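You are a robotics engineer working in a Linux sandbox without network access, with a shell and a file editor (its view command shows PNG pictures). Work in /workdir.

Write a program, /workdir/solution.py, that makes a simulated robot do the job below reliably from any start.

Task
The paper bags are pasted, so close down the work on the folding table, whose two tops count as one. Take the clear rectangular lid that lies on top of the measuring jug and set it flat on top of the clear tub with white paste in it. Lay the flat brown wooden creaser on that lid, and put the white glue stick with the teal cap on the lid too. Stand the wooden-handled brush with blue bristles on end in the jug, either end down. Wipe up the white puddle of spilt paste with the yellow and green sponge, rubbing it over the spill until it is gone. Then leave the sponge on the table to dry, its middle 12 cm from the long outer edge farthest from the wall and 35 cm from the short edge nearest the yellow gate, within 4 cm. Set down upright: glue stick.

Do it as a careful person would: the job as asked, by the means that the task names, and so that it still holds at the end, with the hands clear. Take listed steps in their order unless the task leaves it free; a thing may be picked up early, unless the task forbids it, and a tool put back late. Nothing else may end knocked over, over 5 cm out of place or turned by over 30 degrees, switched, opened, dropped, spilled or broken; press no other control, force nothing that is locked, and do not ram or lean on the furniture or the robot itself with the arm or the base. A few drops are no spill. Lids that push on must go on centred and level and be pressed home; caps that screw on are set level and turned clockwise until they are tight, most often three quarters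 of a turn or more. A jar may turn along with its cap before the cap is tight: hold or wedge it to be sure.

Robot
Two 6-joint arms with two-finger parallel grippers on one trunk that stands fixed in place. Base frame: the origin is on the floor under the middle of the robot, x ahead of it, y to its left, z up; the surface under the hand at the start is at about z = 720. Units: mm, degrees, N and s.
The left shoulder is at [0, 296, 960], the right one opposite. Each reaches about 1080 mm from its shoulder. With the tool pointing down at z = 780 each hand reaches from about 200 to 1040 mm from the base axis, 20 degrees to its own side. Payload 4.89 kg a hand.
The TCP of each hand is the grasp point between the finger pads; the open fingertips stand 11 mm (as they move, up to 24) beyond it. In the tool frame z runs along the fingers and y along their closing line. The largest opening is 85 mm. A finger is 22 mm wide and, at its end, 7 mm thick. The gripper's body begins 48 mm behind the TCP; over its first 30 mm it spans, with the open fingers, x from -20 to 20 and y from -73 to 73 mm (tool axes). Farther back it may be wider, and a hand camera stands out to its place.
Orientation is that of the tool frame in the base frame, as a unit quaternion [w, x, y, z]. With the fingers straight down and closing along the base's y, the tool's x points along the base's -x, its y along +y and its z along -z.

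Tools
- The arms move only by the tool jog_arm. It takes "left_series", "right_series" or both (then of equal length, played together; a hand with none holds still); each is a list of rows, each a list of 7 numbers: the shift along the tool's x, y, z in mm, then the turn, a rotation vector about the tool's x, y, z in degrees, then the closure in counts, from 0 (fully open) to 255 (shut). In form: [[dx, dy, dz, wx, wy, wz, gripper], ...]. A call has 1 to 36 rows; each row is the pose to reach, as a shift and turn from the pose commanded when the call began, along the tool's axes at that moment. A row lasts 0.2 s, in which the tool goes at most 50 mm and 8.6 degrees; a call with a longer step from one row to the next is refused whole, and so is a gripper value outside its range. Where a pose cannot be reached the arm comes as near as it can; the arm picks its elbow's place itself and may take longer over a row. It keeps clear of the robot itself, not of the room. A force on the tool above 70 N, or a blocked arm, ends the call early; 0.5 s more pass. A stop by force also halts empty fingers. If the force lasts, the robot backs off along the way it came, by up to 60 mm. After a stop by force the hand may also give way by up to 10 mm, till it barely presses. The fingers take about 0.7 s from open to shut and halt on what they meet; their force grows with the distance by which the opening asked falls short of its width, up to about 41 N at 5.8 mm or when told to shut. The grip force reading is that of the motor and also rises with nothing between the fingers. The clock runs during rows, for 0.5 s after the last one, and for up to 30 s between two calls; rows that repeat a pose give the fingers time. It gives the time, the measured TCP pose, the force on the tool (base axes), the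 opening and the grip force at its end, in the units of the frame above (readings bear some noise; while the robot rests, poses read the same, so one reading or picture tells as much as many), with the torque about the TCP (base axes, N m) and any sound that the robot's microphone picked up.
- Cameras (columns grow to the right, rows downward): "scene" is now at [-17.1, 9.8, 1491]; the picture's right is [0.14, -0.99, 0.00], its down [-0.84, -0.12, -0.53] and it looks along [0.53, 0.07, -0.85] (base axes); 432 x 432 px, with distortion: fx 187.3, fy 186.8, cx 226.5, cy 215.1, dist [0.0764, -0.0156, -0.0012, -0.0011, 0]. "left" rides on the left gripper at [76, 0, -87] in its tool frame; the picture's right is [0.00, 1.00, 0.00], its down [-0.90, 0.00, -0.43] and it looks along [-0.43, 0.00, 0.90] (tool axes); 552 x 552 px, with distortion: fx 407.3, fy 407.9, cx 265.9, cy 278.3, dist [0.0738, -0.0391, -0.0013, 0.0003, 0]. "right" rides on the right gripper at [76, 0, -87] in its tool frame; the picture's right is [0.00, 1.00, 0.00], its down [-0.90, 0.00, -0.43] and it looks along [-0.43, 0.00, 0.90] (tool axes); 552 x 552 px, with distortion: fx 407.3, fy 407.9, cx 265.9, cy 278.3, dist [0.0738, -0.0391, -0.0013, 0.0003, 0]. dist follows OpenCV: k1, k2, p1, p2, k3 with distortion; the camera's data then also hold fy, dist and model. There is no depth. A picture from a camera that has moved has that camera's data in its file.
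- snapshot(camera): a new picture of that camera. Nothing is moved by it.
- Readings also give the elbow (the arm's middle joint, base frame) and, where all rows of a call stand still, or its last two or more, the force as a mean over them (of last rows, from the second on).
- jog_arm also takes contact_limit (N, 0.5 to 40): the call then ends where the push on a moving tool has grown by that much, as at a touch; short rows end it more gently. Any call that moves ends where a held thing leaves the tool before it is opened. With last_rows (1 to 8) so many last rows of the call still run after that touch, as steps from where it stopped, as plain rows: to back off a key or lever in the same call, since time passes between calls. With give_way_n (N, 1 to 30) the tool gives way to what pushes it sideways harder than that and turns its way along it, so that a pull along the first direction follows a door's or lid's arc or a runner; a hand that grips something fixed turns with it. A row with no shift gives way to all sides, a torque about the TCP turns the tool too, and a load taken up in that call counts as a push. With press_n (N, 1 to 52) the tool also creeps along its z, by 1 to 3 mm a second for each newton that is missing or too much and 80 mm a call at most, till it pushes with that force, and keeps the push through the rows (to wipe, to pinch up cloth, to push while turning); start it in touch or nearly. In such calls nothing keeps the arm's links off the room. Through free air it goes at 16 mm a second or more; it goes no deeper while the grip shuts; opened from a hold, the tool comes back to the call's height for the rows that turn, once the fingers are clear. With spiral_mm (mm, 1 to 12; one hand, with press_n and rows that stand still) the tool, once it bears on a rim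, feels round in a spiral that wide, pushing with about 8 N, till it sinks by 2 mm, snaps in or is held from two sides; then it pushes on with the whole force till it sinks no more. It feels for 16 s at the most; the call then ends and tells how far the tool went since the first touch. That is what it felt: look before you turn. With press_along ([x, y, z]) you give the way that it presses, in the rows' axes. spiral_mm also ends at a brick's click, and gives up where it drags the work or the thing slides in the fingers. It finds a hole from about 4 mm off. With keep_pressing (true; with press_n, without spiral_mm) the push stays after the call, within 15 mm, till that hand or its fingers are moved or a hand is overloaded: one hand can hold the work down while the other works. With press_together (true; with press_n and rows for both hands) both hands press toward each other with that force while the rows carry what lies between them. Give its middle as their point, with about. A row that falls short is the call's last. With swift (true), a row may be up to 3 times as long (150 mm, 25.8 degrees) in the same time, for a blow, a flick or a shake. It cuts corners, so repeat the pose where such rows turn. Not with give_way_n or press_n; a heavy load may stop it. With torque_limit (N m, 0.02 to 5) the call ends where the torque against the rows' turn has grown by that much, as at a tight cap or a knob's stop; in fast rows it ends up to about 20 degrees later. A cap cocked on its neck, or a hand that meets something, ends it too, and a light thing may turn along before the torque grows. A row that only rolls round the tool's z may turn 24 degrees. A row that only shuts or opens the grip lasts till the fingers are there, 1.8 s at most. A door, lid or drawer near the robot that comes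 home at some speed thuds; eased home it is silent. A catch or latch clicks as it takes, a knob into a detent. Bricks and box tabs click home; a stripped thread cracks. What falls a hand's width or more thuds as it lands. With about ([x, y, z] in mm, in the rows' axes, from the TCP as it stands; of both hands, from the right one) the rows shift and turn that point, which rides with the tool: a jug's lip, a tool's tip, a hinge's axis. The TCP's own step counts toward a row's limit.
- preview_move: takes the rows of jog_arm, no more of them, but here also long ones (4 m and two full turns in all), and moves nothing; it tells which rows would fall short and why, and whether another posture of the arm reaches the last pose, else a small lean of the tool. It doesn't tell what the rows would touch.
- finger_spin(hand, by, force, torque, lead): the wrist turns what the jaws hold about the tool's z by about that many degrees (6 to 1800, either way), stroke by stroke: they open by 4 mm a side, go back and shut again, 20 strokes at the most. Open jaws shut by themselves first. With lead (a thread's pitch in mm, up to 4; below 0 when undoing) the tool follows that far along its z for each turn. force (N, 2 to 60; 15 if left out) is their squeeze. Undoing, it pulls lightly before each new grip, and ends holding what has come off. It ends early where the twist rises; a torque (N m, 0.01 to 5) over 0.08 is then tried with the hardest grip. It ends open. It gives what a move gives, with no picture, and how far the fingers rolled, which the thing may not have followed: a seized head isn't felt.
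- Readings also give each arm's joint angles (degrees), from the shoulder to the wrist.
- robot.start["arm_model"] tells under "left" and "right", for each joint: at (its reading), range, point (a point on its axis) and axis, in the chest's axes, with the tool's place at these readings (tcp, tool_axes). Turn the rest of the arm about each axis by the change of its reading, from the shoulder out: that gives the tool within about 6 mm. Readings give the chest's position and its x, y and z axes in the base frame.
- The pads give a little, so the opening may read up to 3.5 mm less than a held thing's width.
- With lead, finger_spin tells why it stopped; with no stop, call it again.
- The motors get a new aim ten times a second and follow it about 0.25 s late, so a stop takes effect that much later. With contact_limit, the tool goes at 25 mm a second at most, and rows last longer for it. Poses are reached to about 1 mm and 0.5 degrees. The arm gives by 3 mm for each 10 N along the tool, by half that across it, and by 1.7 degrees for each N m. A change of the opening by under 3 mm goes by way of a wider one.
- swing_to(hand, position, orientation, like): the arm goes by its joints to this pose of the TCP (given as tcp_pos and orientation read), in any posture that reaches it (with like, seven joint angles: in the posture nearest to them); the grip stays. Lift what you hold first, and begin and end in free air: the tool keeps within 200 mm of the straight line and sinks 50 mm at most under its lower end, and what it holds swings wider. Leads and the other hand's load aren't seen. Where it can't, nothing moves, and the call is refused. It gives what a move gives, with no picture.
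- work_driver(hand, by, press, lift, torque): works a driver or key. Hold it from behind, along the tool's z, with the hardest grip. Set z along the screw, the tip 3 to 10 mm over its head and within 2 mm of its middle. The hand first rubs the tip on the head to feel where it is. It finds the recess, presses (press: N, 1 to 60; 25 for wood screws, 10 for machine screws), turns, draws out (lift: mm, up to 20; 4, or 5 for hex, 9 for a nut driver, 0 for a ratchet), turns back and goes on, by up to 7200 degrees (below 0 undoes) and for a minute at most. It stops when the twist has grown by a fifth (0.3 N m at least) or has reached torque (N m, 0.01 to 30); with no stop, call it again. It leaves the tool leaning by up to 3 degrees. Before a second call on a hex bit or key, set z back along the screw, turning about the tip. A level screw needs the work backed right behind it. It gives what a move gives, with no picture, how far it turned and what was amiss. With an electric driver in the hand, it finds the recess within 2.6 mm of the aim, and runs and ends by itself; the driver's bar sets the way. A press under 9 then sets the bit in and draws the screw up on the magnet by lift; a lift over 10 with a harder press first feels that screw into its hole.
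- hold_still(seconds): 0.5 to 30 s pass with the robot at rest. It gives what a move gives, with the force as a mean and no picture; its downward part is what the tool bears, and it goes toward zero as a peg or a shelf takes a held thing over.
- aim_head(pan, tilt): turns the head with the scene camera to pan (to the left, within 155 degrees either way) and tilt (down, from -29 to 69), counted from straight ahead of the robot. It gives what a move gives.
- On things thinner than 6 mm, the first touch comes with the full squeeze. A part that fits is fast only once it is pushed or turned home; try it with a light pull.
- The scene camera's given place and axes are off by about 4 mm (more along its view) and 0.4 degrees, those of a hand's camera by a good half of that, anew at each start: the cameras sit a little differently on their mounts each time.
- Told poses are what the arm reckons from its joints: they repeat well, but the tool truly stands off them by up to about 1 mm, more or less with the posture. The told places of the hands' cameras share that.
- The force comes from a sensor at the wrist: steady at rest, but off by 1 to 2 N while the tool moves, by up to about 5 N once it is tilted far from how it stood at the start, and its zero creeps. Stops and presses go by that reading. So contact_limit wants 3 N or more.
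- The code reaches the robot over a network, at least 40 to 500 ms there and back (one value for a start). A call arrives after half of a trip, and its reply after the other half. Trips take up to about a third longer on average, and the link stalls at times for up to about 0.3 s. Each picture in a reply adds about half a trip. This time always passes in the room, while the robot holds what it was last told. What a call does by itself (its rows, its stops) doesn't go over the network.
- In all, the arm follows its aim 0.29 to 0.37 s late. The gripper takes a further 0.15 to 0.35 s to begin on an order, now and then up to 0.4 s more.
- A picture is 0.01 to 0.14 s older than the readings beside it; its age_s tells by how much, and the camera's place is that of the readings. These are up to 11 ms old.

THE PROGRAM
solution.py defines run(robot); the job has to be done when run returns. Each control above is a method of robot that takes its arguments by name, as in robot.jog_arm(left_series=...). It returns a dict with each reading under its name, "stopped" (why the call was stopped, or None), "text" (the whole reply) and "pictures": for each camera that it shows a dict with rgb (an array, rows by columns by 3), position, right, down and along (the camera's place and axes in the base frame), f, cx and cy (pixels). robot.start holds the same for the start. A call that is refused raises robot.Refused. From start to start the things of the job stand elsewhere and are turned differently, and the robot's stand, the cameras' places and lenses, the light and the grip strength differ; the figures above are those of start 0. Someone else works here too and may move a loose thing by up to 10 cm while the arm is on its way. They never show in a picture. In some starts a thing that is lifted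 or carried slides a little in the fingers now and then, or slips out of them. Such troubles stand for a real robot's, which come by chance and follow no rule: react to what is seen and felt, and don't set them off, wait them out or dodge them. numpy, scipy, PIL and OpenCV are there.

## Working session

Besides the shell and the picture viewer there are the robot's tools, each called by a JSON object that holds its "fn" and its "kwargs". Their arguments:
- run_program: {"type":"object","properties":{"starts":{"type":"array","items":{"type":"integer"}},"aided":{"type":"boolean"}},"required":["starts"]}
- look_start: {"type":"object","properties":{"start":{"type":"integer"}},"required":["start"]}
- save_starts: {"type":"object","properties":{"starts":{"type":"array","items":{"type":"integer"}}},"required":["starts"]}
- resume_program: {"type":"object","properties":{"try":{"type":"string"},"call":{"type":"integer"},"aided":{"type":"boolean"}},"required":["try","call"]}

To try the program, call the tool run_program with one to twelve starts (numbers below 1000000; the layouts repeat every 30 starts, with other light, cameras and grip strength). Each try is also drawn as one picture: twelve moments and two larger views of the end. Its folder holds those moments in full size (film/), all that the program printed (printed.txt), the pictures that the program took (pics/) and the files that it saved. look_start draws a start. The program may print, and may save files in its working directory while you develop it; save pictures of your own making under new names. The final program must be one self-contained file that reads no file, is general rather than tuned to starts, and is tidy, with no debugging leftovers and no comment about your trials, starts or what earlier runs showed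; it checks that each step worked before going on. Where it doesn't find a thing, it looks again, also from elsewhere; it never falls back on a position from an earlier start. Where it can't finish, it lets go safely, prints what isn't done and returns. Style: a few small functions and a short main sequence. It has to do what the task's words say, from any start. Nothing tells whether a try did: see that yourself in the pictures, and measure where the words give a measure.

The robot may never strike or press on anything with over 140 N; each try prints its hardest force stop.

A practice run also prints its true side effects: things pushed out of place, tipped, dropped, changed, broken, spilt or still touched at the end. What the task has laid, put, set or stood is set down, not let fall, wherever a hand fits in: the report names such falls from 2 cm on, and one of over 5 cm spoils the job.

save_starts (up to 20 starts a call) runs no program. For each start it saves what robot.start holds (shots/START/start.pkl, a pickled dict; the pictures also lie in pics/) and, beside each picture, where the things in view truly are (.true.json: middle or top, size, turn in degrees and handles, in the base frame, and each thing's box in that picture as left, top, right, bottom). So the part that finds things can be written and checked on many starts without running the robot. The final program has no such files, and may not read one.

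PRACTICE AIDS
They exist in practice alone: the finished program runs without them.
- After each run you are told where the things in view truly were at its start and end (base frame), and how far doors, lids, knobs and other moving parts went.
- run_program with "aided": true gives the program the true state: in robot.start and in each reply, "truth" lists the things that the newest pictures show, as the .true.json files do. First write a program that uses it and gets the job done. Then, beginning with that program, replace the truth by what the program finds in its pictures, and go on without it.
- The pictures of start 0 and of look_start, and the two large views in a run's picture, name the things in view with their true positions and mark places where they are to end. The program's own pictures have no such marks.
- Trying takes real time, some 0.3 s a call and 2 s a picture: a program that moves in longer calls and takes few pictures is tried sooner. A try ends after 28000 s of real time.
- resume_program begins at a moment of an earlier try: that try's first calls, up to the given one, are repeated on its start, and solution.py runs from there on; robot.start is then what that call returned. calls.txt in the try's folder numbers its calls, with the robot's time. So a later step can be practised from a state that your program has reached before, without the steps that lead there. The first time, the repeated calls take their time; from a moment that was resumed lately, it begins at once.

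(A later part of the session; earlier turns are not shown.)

```bash
cd /workdir && sed -n 400,760p dev/sol.py
```

```text
            error += 2 * np.nan_to_num(np.fmax.reduce(spot) - spot, nan=1)
        best = error.argmin()
        yield Sighting(3.5 / error[best], form, pose_at(centres[best, 0], level, yaws[best]))


def sightings(view, form, level, centre, radius, yaws, share):
    """Good matches of a form near a point, of which at least a share is in sight."""
    yaws = np.array(yaws, float)
    found = (match_rings(view, form, level, centre, radius, yaws, share) if form.rings
             else match_blobs(view, form, level, yaws, share))
    return [s for s in found if s.score > 1 and abs(flat(s.pose) - centre) <= radius]


def floor_shows(view, table):
    """Whether it is darker beyond both edges of a supposed outer corner than on the table."""
    lines = np.linspace([-60 - 90j, -90 - 170j, -145 - 90j], [-60 + 250j, 250 - 170j, -145 + 250j], 35).T
    top, *beyond = view.tones(flat(placed(table, solid(lines, 0))), TABLE)[..., 0]
    return all((tones < np.nanmedian(top) - 0.3).sum() > 8 for tones in beyond)


def white_patches(view, points, usable):
    """Yields the patches on a grid of points of the table that are much lighter than it, and if each is whole."""
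    blue = np.where(usable, view.tones(points, TABLE)[..., 2], np.nan)
    if np.isnan(blue).all():
        return
    labels, count = ndimage.label(ndimage.binary_opening(blue > np.nanpercentile(blue, 35) + 0.25))
    cut = set(labels[ndimage.binary_dilation(np.isnan(blue), iterations=2)])
    for label in range(1, count + 1):
        yield points[labels == label], label not in cut


# Moving

class Arm:
    """One arm, moved by poses in the base frame."""

    def __init__(self, robot, side):
        self.robot, self.side, self.readings = robot, side, dict(robot.start)
        self.sign = 1 if side == "left" else -1
        self.base = 60 + 420j * self.sign
        self.opening = 85.0
        self.load = None
        self.camera_shift = np.zeros(3)

    def read(self, name):
        return self.readings[f"{self.side}_{name}"]

    def frame(self):
        return Rotation.from_quat(np.roll(self.read("orientation"), -1)).as_matrix()

    def pose(self):
        frame, joints = self.frame(), self.read("joint angles")
        yaw = np.angle(flat(frame[:, 1]) / 1j, deg=True)
        pitch = np.degrees(np.arctan2((flat(frame[:, 2]) / unit(yaw)).real, -frame[2, 2]))
        wound = self.sign * (joints[6] - joints[0])
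        return np.array([*self.read("tcp_pos"), wound + wrap(yaw - wound), pitch])

    def azimuth(self, xy):
        """The direction of the upright plane in which the arm bends to bring its wrist to a point."""
        away = xy - self.base
        return np.angle(away, deg=True) + self.sign * np.degrees(np.arcsin(134 / max(abs(away), 134)))

    def wound(self, pose):
        """The same pose, with the yaw at which the wrist is least twisted."""
        azimuth = self.azimuth(flat(placed(pose, [0, 0, 242])))
        return np.r_[pose[:3], azimuth + wrap(pose[3] - azimuth), pose[4]]

    def spare_reach(self, pose):
        """How far the arm is from being fully stretched or fully folded."""
        wrist = placed(pose, [0, 0, 242])
        heading = unit(self.azimuth(flat(wrist)))
        link = np.cross(solid(1j * heading, 0), axes(pose)[:, 2])
        end = wrist - 100 * link / np.linalg.norm(link)
        stretch = np.hypot(((flat(end) - self.base) / heading).real, end[2] - 960)
        return min(811 - stretch, stretch - 170)

    def slack(self, pose):
        """About how far a pose is inside the reach, the wrist's twist and the room left by trunk and other arm."""
        wrist = flat(placed(pose, [0, 0, 242]))
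        apart = min(max(xy.real - 580, self.sign * xy.imag + 200) for xy in (wrist, flat(pose)))
        return min(self.spare_reach(pose), 2 * (168 - abs(pose[3] - self.azimuth(wrist))), abs(wrist) - 215, apart)

    def in_reach(self, pose):
        """The pose, shifted toward the shoulder or away from it if it is out of reach."""
        outward = unit(self.azimuth(flat(pose)))
        shifted = (pose + pose_at(outward * distance, 0) for distance in sorted(range(-250, 150, 2), key=abs))
        return next((p for p in shifted if self.spare_reach(p) > 0), pose)

    def jog(self, rows, **options):
        counts = int(round(255 * (1 - self.opening / 85)))
        series = [[*map(float, row), counts] for row in rows]
        self.readings.update(self.robot.jog_arm(**{f"{self.side}_series": series}, **options))
        return self.readings["stopped"]

    def move(self, *poses, step=45, **options):
        """Follows straight lines through poses and tells why it stopped early, if it did."""
        path = [self.in_reach(pose) for pose in stepped(self.pose(), poses, step)]
        path = stepped(self.pose(), path + path[-1:], step + 2)
        while path:
            here, frame = self.pose(), self.frame()
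            part = path[:1] + list(takewhile(lambda p: np.hypot(*(p[3:] - here[3:])) < 170, path[1:36]))
            turns = Rotation.from_matrix([frame.T @ axes(p) * [-1, 1, -1] for p in part]).as_rotvec(degrees=True)
            stopped = self.jog(np.c_[(np.array(part)[:, :3] - here[:3]) @ frame, turns], **options)
            if self.load and self.is_empty():
                raise Mishap(f"the {self.load.name} slipped out of the fingers")
            if stopped:
                return stopped
            path = path[len(part):]

    def go(self, *poses, step=45):
        """Moves through free air and makes sure of arriving, as far as the arm reaches."""
        if self.move(*poses, step=step) or np.linalg.norm(self.pose() - self.in_reach(poses[-1])) > 10:
            raise Mishap("the arm did not get where it was sent")

    def travel(self, pose):
        """Goes to a pose by way of the free air above all the things."""
        above = [raised(p, max(0, FREE_AIR - p[2])) for p in (self.pose(), pose)]
        if np.linalg.norm(self.pose() - pose) > 9:
            self.go(*above, pose, step=30 if self.load else 45)

    def feel_down(self, pose, beyond):
        """Sinks to a pose and slowly on beyond it; tells how far above the pose it met something, or None."""
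        way = [raised(pose, height) for height in np.arange(7, -beyond - 0.1, -1.4)]
        return self.pose()[2] - pose[2] if self.move(*way, contact_limit=4) else None

    def set_opening(self, opening):
        self.opening = opening
        self.jog(np.zeros((2, 6)))

    def is_empty(self):
        return self.read("width") < 1.2 or self.read("grip_force") < (1.5 if self.opening else 8)

    def take(self, form, pose):
        """Sinks around a thing and shuts the fingers; tells whether they hold it as they should."""
        growth = (tip(form.width) - tip(form.opening)) * unit(pose[4]).real + 0.4
        met = self.feel_down(raised(pose, -growth), 5) if form.thin else self.feel_down(pose, 0)
        if form.thin and met is not None and met < 4:
            self.move(raised(self.pose(), growth))
        elif form.thin or met is not None:
            return False
        self.set_opening(form.width if form.soft else 0)
        return not self.is_empty() and abs(self.read("width") - form.width) < min(0.6 * form.width, 9)

    def back_off(self, opening):
        self.load = None
        self.set_opening(opening)
        self.go(anchored([0, 0, -50], self.pose()), step=25)

    def view(self):
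        picture = self.robot.snapshot(camera=self.side)["pictures"][self.side]
        corners = [list(product(*box.T)) for box in hand_boxes(self.read("width"))[:4]]
        screens = list(placed(self.pose(), np.reshape(corners, (2, -1, 3))))
        if self.load and self.load.form.hues:
            form = self.load.form
            screens.append(placed(held(self.pose(), self.load.grip), prism(form.outline * 1.1, 0, form.height)))
        return View(picture, screens, axes(self.pose()) @ self.camera_shift)

    def viewpoint(self, xy, height, yaw=None):
        """A pose with the camera at a height over a point, or as nearly over it as the arm reaches."""
        options = [(0, yaw)] if yaw is not None else []
        for lean, yaw in options + [(lean, self.azimuth(xy)) for lean in range(0, 50, 6)]:
            eye = xy - (height - TABLE) * np.tan(np.radians(lean)) * unit(yaw)
            pose = self.wound(anchored(CAMERA, pose_at(eye, height, yaw, lean - 13)))
            if self.slack(pose) > 10:
                break
        return pose

    def park(self):
        self.opening = 85.0
        self.travel(pose_at(420 + 460j * self.sign, 1080))


Load = namedtuple("Load", "name form grip source")
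Plan = namedtuple("Plan", "cost arm load pose")


def holding(thing, grip):
    """The pose of a hand that has this grip on a thing."""
    return np.r_[placed(thing, grip.pose[:3]), thing[3:] + grip.pose[3:]]


def held(hand, grip):
    """The pose of a thing on which a hand has this grip."""
    return anchored(grip.pose[:3], np.r_[hand[:3], hand[3:] - grip.pose[3:]])


class Bench:
    """What is known of the table and the things on it, and the ways to look at them."""

    def __init__(self, robot):
        self.robot = robot
        self.arms = [Arm(robot, "left"), Arm(robot, "right")]
        self.arm = self.arms[1]
        self.seen = {}
        self.paper = np.empty((0, 3))
        self.spill, self.spill_roundness, self.stains = None, 0.35, []
        self.shifts = cycle((0, 70 - 70j, -60 + 80j))
        self.aim, self.misses = np.zeros(5), []

    def place_of(self, name):
        if name not in self.seen:
            raise Stuck(f"the {name} was not found")
        return self.seen[name].pose

    def corner(self):
        """The table's outer corner on the robot's side and toward the gate, which is on its right."""
        return anchored([125, 150, 0], self.place_of("table"))

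    def on_table(self, xy, margin=0):
        away = within(self.corner(), xy) - TABLE_SIZE / 2
        return (abs(away.real) < TABLE_SIZE.real / 2 - margin) & (abs(away.imag) < TABLE_SIZE.imag / 2 - margin)

    def over(self, name, xy, margin=0):
        """Whether points lie within the outline of a thing, grown by a margin."""
        if name not in self.seen:
            return np.zeros(np.shape(xy), bool)
        away, outline = within(self.place_of(name), xy), self.seen[name].form.outline
        return (abs(away.real) < outline.real.max() + margin) & (abs(away.imag) < outline.imag.max() + margin)

    def plausible(self, name, pose, view):
        if name == "table":
            return floor_shows(view, pose)
        if pose[2] in (TUB_RIM, LID_FLOOR):
            return self.over("tub", flat(pose))
        inside_tub = self.over("tub", flat(pose), {"lid": -40, "jug": 40}.get(name, -np.inf))
        return self.on_table(flat(pose), -20) and not inside_tub

    def nearest(self, xy):
        return self.arms[int(xy.imag < 0)]

    def use(self, arm):
        """Makes room for one arm by parking the other."""
        self.arms[arm is self.arms[0]].park()
        self.arm = arm

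    def look(self, arm, xy, height, yaw=None):
        self.use(arm)
        if not arm.load:
            arm.opening = 85.0
        arm.travel(arm.viewpoint(xy, max(height, FREE_AIR + 105), yaw))
        return arm.view()

    def spot(self, name, views, levels=None):
        """Looks for a thing in views and keeps the best sighting; tells whether there was one."""
        found = []
        for view, form in product(views, FORMS[name]):
            for level in levels or form.levels:
                depth = view.eye[2] - level - form.height
                centre = view.cast([view.lens[0, 2], 250], level + form.height)[0]
                radius = depth * (0.62 if form.rings else 2)
                matches = sightings(view, form, level, centre, radius, form.yaws, 0.85)
                found += [s for s in matches if self.plausible(name, s.pose, view)]
        best = max(found, key=lambda s: s.score, default=None)
        if best:
            self.seen[name] = best
            if name == "lid" and best.pose[2] == JUG_RIM:
                self.seen["jug"] = Sighting(1, FORMS["jug"][0], pose_at(flat(best.pose), TABLE))
        return best is not None

    def survey(self):
        """Views from high over all the table, from other places each time."""
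        shift = next(self.shifts)
        return [self.look(self.nearest(xy), xy + shift, TABLE + 560) for xy in STATIONS]

    def missing(self):
        return [name for name in FORMS if name not in self.seen and name != "jug"]

    def take_stock(self):
        """Looks for the table, the things on it, the piles of paper and the spill."""
        views = self.survey()
        for name in self.missing():
            if name == "table" or "table" in self.seen:
                self.spot(name, views, FORMS[name][0].levels[:1])
        for view in views if "table" in self.seen else ():
            self.spot_white(view)

    def spot_white(self, view):
        """Big white patches are paper; the roundest small one away from the tub is the spill."""
        points = grid(flat(view.eye), 450, 3)
        for patch, whole in white_patches(view, points, self.on_table(points, 15)):
            area = 9 * len(patch)
            roundness = area / (2 * spread(patch)) ** 2
            if area > 15000:
                self.paper = np.vstack([self.paper, prism(patch[::29], PAPER_TOP, PAPER_TOP - 50, PAPER_TOP - 100)])
            elif whole and 2500 < area < 9000 and roundness > self.spill_roundness:
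                if not self.over("tub", patch.mean(), 20):
                    self.spill, self.spill_roundness = patch.mean(), roundness

    def close_up(self, name, arm, yaw):
        """A view from straight over the thing that shows it, or None."""
        for _ in range(3):
            before = self.place_of(name)
            view = self.look(arm, flat(before), before[2] + self.seen[name].form.height + 290, yaw)
            if not self.spot(name, [view]):
                return None
            if abs(flat(self.place_of(name) - before)) < 40:
                break
        return view

    def find(self, name, arm=None, yaw=None):
        """Measures a thing's place from close by; if it is not there, looks from higher up, then all over."""
        xy = flat(self.place_of(name))
        arm = arm or (self.arm if self.arm.slack(pose_at(xy, FREE_AIR + 100)) > 50 else self.nearest(xy))
        view = self.close_up(name, arm, yaw)
        if not view and self.spot(name, [self.look(arm, xy, TABLE + 540)]):
            view = self.close_up(name, arm, yaw)
        if not view and not arm.load and self.spot(name, self.survey()):
            view = self.close_up(name, self.nearest(flat(self.place_of(name))), yaw)
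        if not view:
            raise Mishap(f"the {name} was not found")
        return view

    def true_camera(self, arm, name):
        """Finds how far a camera sits off its told place by looking at a thing from opposite sides."""
        places, turns = [], []
        for yaw in arm.azimuth(flat(self.place_of(name))) + np.array([-90, 90]):
            self.find(name, arm, yaw)
            places.append(flat(self.place_of(name)))
            turns.append(unit(self.arm.pose()[3]))
        if self.arm is arm and abs(turns[0] - turns[1]) > 1.5 and abs(places[0] - places[1]) < 16:
            arm.camera_shift -= solid((places[0] - places[1]) / (turns[0] - turns[1]), 0)

    def still_there(self, name, view):
        _, form, pose = self.seen[name]
        return bool(sightings(view, form, pose[2], flat(pose), 9, [pose[3]], 0.25))

    def find_stains(self):
        """Finds the patches of paste that are around the spill's place, on its side of the seam."""
        if self.spill is None:
            raise Stuck("the spill was not found")
        view, points = self.look(self.nearest(self.spill), self.spill, TABLE), grid(self.spill, 130)
        beyond = within(self.corner(), points).real - SEAM
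        usable = self.on_table(points, 20) & (beyond * np.sign(beyond.mean()) > 18) & ~self.over("tub", points, 25)
        self.stains = [patch for patch, _ in white_patches(view, points, usable) if len(patch) > DROP]


class Handler(Bench):
    """Plans how to take and set down the things, and does it."""

    def obstacles(self, name):
        """The other things as clouds of points; the last is the paper, the jug's rim and where its handle may be."""
        clouds = [cloud(sighting) for other, sighting in self.seen.items() if other not in (name, "table")]
        jug = [flat(sighting.pose) for other, sighting in self.seen.items() if other == "jug"]
        handle = [prism(xy + circle(100, 15), JUG_RIM - 15, JUG_RIM - 50, JUG_RIM - 85) for xy in jug]
        return clouds + [np.vstack([self.paper, *handle, *[prism(xy + circle(61, 8), JUG_RIM) for xy in jug]])]

    def gaps(self, clouds, pose, opening, load=None):
        """How far each cloud keeps from the hand and from what it holds."""
        bodies = [(pose, hand_boxes(opening))]
        if load:
            corners = prism(load.form.outline, 0, load.form.height)
            bodies.append((held(pose, load.grip), np.array([[corners.min(0), corners.max(0)]])))
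        nearby = [points[abs(flat(points) - flat(pose)) < 280] for points in clouds]
        return np.array([min(clearance(points, *body) for body in bodies) for points in nearby])

    def strain(self, arm, clouds, pose, opening, load=None):
        """How awkward it is to come down to a pose; infinite if it cannot be done."""
        slack = min(arm.slack(pose), arm.slack(raised(pose, 50)))
        if slack < 0:
            return np.inf
        gaps = self.gaps(clouds, pose, opening, load)
```

```bash
cd /workdir && sed -n 760,1100p dev/sol.py; cat dev/tail.py; cat dev/mk.sh
```

```text
        gaps = self.gaps(clouds, pose, opening, load)
        if gaps[:-1].min(initial=0) < -10:
            return np.inf
        crowding = np.maximum(25 - gaps, 0) ** 2
        tight = crowding[:-1].sum() + crowding[-1] / 4 + max(30 - slack, 0) ** 2 / 4
        twist, crossing = abs(pose[3] - arm.azimuth(flat(pose))), max(-arm.sign * pose[1], 0)
        return tight + twist / 4 + crossing / 2 + 400 * sum(alike(pose, miss) for miss in self.misses)

    def drying_spot(self):
        return flat(placed(self.corner(), solid(DRYING_SPOT, 0)))

    def goals(self, name, form):
        """The poses in which a thing may be left."""
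        host = self.place_of(HOSTS[name]) if name in HOSTS else pose_at(self.drying_spot(), TABLE)
        spots, level, yaws = {
            "lid": ([0], TUB_RIM, (0, 180)),
            "creaser": ([27, -27], LID_FLOOR, range(0, 360, 30)),
            "glue stick": ([54, -54, 36, -36, 54 + 25j, 54 - 25j, -54 + 25j, -54 - 25j], LID_FLOOR, range(0, 360, 30)),
            "brush": ([0], JUG_FLOOR, range(0, 360, 15)),
            "sponge": ([0], TABLE, range(0, 360, 30)),
        }[name]
        goals = [pose_at(flat(host) + spot * unit(host[3]), level, host[3] + yaw) for spot, yaw in product(spots, yaws)]
        taken = [s.pose for other, s in self.seen.items() if other != name and s.pose[2] == level == LID_FLOOR]
        goals = [goal for goal in goals if all(abs(flat(goal - other)) > 57 for other in taken)] or goals
        return [anchored(form.foot, goal + [0, 0, 0, 0, 90]) for goal in goals] if form.foot else goals

    def plan_release(self, arm, load, clouds):
        poses = [arm.wound(holding(goal, load.grip)) for goal in self.goals(load.name, load.form)]
        costs = [self.strain(arm, clouds, pose, load.form.opening, load) + abs(pose[3] - load.source[3]) / 8
                 for pose in poses]
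        return Plan(min(costs), arm, load, poses[np.argmin(costs)])

    def loads(self, name, arm):
        """Yields the ways in which an arm may hold a thing where it lies."""
        _, form, place = self.seen[name]
        while form:
            for grip in form.grips:
                yield Load(name, form, grip, arm.wound(holding(place, grip)))
            form, place = form.reverse, place + [0, 0, 0, 180, 0]

    def plan_grip(self, name, arms):
        """The arm and grip with which a thing is best taken and then set down where it belongs."""
        clouds, options, plans = self.obstacles(name), defaultdict(list), []
        for arm in arms:
            for load in self.loads(name, arm):
                cost = self.strain(arm, clouds, load.source, load.form.opening) + load.grip.cost
                options[arm, load.source[4]].append(Plan(cost + 30 * (arm is not self.arm), arm, load, load.source))
        for similar in options.values():
            for plan in sorted(similar, key=lambda p: p.cost)[:4]:
                plans.append(plan._replace(cost=plan.cost + self.plan_release(plan.arm, plan.load, clouds).cost))
        best = min(plans, key=lambda p: p.cost)
        if best.cost == np.inf:
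            raise Stuck(f"no hand can take the {name} to its place")
        return best

    def carry(self, arm, pose):
        """Takes the load to a pose, no higher than it must to pass over the other things."""
        here, clouds = arm.pose(), self.obstacles(arm.load.name)
        way = np.linspace(here, pose, 14)
        for height in np.arange(max(here[2] + 20, pose[2]), FREE_AIR + 150, 15):
            way[:, 2] = height
            if all(self.gaps(clouds, p, arm.load.form.width, arm.load).min() > 15 for p in way):
                break
        arm.go(raised(here, 4), raised(here, 15), way[0], way[-1], pose, step=28)

    def approach(self, name, come_near):
        """Comes near a thing and makes sure that it is still where it was seen; else finds it and comes again."""
        trusted = False
        for _ in range(4):
            plan = come_near()
            if trusted or self.still_there(name, plan.arm.view()):
                return plan
            before = self.place_of(name)
            self.find(name, plan.arm, plan.pose[3])
            trusted = abs(flat(self.place_of(name) - before)) < 6
        raise Mishap(f"the {name} does not stay put")

    def pick(self, name, arms=None):
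        """Takes a thing and tells which arm holds it."""
        def hover():
            plan = self.plan_grip(name, arms or self.arms)
            self.use(plan.arm)
            self.aim, plan.arm.opening = plan.pose, plan.load.form.opening
            plan.arm.travel(raised(plan.pose, 50))
            return plan

        self.find(name, arms and arms[0])
        _, arm, load, pose = self.approach(name, hover)
        if not arm.take(load.form, pose):
            arm.back_off(load.form.opening)
            raise Mishap(f"the fingers missed the {name}")
        arm.load = load._replace(source=arm.pose())
        return arm

    def lower(self, arm):
        """Brings the load to its place and down until it bears there."""
        load = arm.load

        def hover():
            plan = self.plan_release(arm, load, self.obstacles(load.name))
            if plan.cost == np.inf:
                raise Mishap(f"the {load.name} cannot be set down with this grip")
            self.aim, goal = plan.pose, held(plan.pose, load.grip)
            height = JUG_RIM + 30 if load.name == "brush" else goal[2] + 45
            self.carry(arm, holding(pose_at(flat(goal), height, goal[3]), load.grip))
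            return plan

        pose = (self.approach(HOSTS[load.name], hover) if load.name in HOSTS else hover()).pose
        if load.form.foot:
            above = raised(pose, 165 if load.name == "brush" else 25)
            level = arm.pose()
            arm.go(raised(level, max(0, above[2] - level[2] - 40)), above, step=28)
        met = arm.feel_down(pose, 12)
        if met is None or met > 22:
            raise Mishap(f"the {load.name} did not come down where it should")

    def release(self, arm):
        self.seen[arm.load.name] = Sighting(1, arm.load.form, held(arm.pose(), arm.load.grip))
        arm.back_off(arm.load.form.opening)

    def let_go(self):
        """Puts back whatever a hand still holds; what it has lost is then looked for under it."""
        for arm in self.arms:
            if arm.load and not arm.is_empty():
                self.carry(arm, raised(arm.load.source, 30))
                arm.feel_down(arm.load.source, 12)
            if arm.load:
                self.release(arm)

    def strokes(self, arm, stain):
        """Hand poses that take the sponge round and round over a stain, keeping clear of the other things."""
        load, clouds, centre, options = arm.load, self.obstacles("sponge")[:-1], stain.mean(), []
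        lengthwise, azimuth = np.angle(((stain - centre) ** 2).sum(), deg=True) / 2, arm.azimuth(centre)
        line = centre + spiral(np.clip(spread(stain), 15, 35))
        for yaw in azimuth + wrap(lengthwise + np.array([0, 45, -45, 90]) - azimuth, 180):
            way = [pose_at(xy, load.source[2], yaw) for xy in line]
            options.append([p for p in way if arm.slack(p) > 0 and self.gaps(clouds, p, 50, load).min() > 10])
        return max(options, key=len)

    def rub(self, arm, stain):
        """Rubs slowly and from the middle out, so that the sponge soaks the paste up and does not push it along."""
        way = self.strokes(arm, stain)
        if not way:
            raise Stuck("the sponge cannot get at the spill")
        self.carry(arm, raised(way[0], 20))
        if arm.feel_down(way[0], 12) is None:
            raise Mishap("the sponge did not meet the table")
        level = arm.pose()[2] - way[0][2]
        arm.move(*[raised(pose, level) for pose in way], step=9, press_n=5)


# The steps, each with its check

def all_is_found(bench):
    return not bench.missing() and bench.spill is not None


def jug_is_covered(bench):
    return bench.place_of("lid")[2] == JUG_RIM


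def lid_is_on(bench):
    if jug_is_covered(bench) or not bench.spot("lid", [bench.find("tub")], [TUB_RIM]):
        return False
    lid, tub = bench.place_of("lid"), bench.place_of("tub")
    off = within(tub, flat(lid))
    return abs(off.real) < 8 and abs(off.imag) < 6 and abs(wrap(lid[3] - tub[3], 180)) < 5


def is_on_lid(bench, name):
    """Things on the lid may hide its rim; it then counts as lying where it was last seen."""
    view = bench.find("tub")
    bench.spot("lid", [view], [TUB_RIM])
    if bench.place_of("lid")[2] != TUB_RIM or not bench.over("tub", flat(bench.place_of("lid")), -40):
        raise Stuck("the lid is not on the tub")
    if not bench.spot(name, [view]):
        return False
    _, form, pose = bench.seen[name]
    return pose[2] == LID_FLOOR and not form.foot and bench.over("lid", flat(pose), -25)


def brush_is_in(bench):
    """The brush's colours show over the jug's floor, and not because it lies across the rim."""
    if jug_is_covered(bench):
        raise Stuck("the lid is still on the jug")
    view = bench.find("jug")
    borders = [view.cast(blob, JUG_FLOOR) for blob in view.blobs(FORMS["brush"][0].hues)]
    shows = any(abs(border - flat(bench.place_of("jug"))).min() < 45 for border in borders)
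    return shows and not bench.spot("brush", [view], [JUG_RIM])


def is_wiped_up(bench):
    bench.find_stains()
    if bench.stains:
        return False
    bench.find("sponge")
    return abs(flat(bench.place_of("sponge")) - bench.drying_spot()) < 15


def hands_are_clear(bench):
    for arm in bench.arms:
        arm.park()
    return True


def put(bench, name, arms=None):
    arm = bench.pick(name, arms)
    bench.lower(arm)
    bench.release(arm)


def put_lid(bench):
    bench.find("lid")
    arm = bench.plan_grip("lid", bench.arms).arm
    if not arm.camera_shift.any():
        bench.true_camera(arm, "lid")
        bench.find("tub", arm)
    put(bench, "lid", [arm])


def stand_brush(bench):
    """Stands the brush on the jug's floor and leans it toward the rim as far as there is room for the hand."""
    arm = bench.pick("brush")
    bench.lower(arm)
    form, grip, jug = arm.load.form, arm.load.grip, bench.obstacles("brush")[-1:]
    brush = held(arm.pose(), grip)
    foot = placed(brush, form.foot) + [0, 0, 0.5]
    leaning = [holding(anchored(form.foot, np.r_[foot, brush[3], 90 - lean]), grip) for lean in range(3, 19, 3)]
    arm.go(arm.pose(), *takewhile(lambda pose: bench.gaps(jug, pose, form.opening)[0] > 8, leaning))
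    bench.release(arm)


def wipe_up(bench):
    arm = bench.pick("sponge", [bench.nearest(bench.spill)])
    for stain in bench.stains:
        bench.rub(arm, stain)
    bench.lower(arm)
    bench.release(arm)


STEPS = (
    ("finding all the things", all_is_found, Handler.take_stock),
    ("lid on the tub", lid_is_on, put_lid),
    ("creaser on the lid", lambda bench: is_on_lid(bench, "creaser"), lambda bench: put(bench, "creaser")),
    ("glue stick on the lid", lambda bench: is_on_lid(bench, "glue stick"), lambda bench: put(bench, "glue stick")),
    ("brush in the jug", brush_is_in, stand_brush),
    ("spill wiped and sponge laid out", is_wiped_up, wipe_up),
)


def ensure(bench, title, is_done, do):
    """Tries a step until its check passes, and tells whether it did."""
    try:
        for tried in range(TRIES + 1):
            try:
                bench.let_go()
                if is_done(bench):
                    return True
                if tried < TRIES:
                    do(bench)
            except (Mishap, bench.robot.Refused) as mishap:
                print("Trying again:", mishap)
                bench.misses.append(bench.aim)
        raise Stuck("it did not work in several tries")
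    except Stuck as reason:
        print(f"Not done: {title} ({reason})")
        return False


def run(robot):
    bench = Handler(robot)
    done = [step for step in STEPS if ensure(bench, *step)]
    for step in STEPS[2:5]:
        if step in done:
            ensure(bench, *step)
    ensure(bench, "hands clear", hands_are_clear, hands_are_clear)


# ---- practice logging only ----
import pickle as _pk, time as _tm, traceback as _tb, builtins as _bi
_LOG, _T = [], [0.0]
def _dbg(*a):
    with open('debug.txt', 'a') as f: _bi.print(f'[{_T[0]:.0f}]', *a, file=f)
def print(*a):
    _bi.print(f'[{_T[0]:.0f}]', *a); _dbg('PRINT', *a)
def _r(x): return np.round(x, 1).tolist()
_jog = Arm.jog
def _jog2(self, rows, **o):
    st = _jog(self, rows, **o); _T[0] = self.readings['time']; _N[0] += 1
    _dbg(f'    #{_N[0]} {self.side[0]} {len(rows)} rows {o or ""} ->', _r(self.pose()), 'F', self.read('force'), 'w', self.read('width'), self.read('grip_force'), (st or '')[:110], self.readings.pop('sound', '') or '')
    return st
Arm.jog = _jog2
_N = [0]
_View = View.__init__
def _view2(self, pic, screens, shift):
    _View(self, pic, screens, shift); _N[0] += 1
    who = [f.name for f in _tb.extract_stack()[:-2] if f.name not in ('<lambda>', '<listcomp>')][-3:]
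    arm = _tb.sys._getframe(1).f_locals['self']
    _LOG.append(dict(tag=f'{_T[0]:.0f}s ' + '/'.join(who[-2:]), side=arm.side, pose=arm.pose(), width=arm.read('width'), pic=pic, screens=screens, shift=shift))
    _dbg(f'  PIC {len(_LOG) - 1} #{_N[0]}', '/'.join(who))
View.__init__ = _view2
def _wrapm(cls, name, say):
    f = getattr(cls, name)
    def g(self, *a, **k):
        out = f(self, *a, **k); _dbg(name, say(self, out, *a, **k)); return out
    setattr(cls, name, g)
_wrapm(Bench, 'spot', lambda b, out, n, *a: f"{n} " + (f"form{FORMS[n].index(b.seen[n].form)} score {b.seen[n].score:.2f} {_r(b.seen[n].pose)}" if out else 'NONE'))
def _st(b, out, n, view):
    _, form, pose = b.seen[n]; y = np.array([pose[3]])
    fs = list(match_rings(view, form, pose[2], flat(pose), 9, y, 0.0) if form.rings else match_blobs(view, form, pose[2], y, 0.01))
    return f"{n} {out} " + str([(round(float(s.score), 2), round(float(abs(flat(s.pose - pose))), 1)) for s in sorted(fs, key=lambda s: -s.score)[:2]])
_wrapm(Bench, 'still_there', _st)
_wrapm(Bench, 'find_stains', lambda b, out, *a: str([(len(p), complex(np.round(p.mean()))) for p in b.stains]))
_wrapm(Bench, 'true_camera', lambda b, out, arm, n: str(_r(arm.camera_shift)))
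_wrapm(Bench, 'take_stock', lambda b, out: f"missing {b.missing()} spill {b.spill} {b.spill_roundness:.2f}")
_wrapm(Handler, 'plan_grip', lambda b, p, n, *a: f"{n} {p.arm.side} cost {p.cost:.0f} {_r(p.pose)} gaps {np.round(b.gaps(b.obstacles(n), p.pose, p.load.form.opening))} w{p.load.form.width:.0f}")
_wrapm(Arm, 'feel_down', lambda a, out, *k: out if out is None else round(out, 1))
_run = run
def run(robot):
    t0 = _tm.process_time()
    try:
        _run(robot)
    except Exception:
        print(_tb.format_exc()[-900:])
    finally:
        _dbg('cpu', round(_tm.process_time() - t0)); _pk.dump(_LOG, open('log.pkl', 'wb'))
cd /workdir && cat dev/sol.py dev/tail.py > solution.py && python -c "import solution"
```

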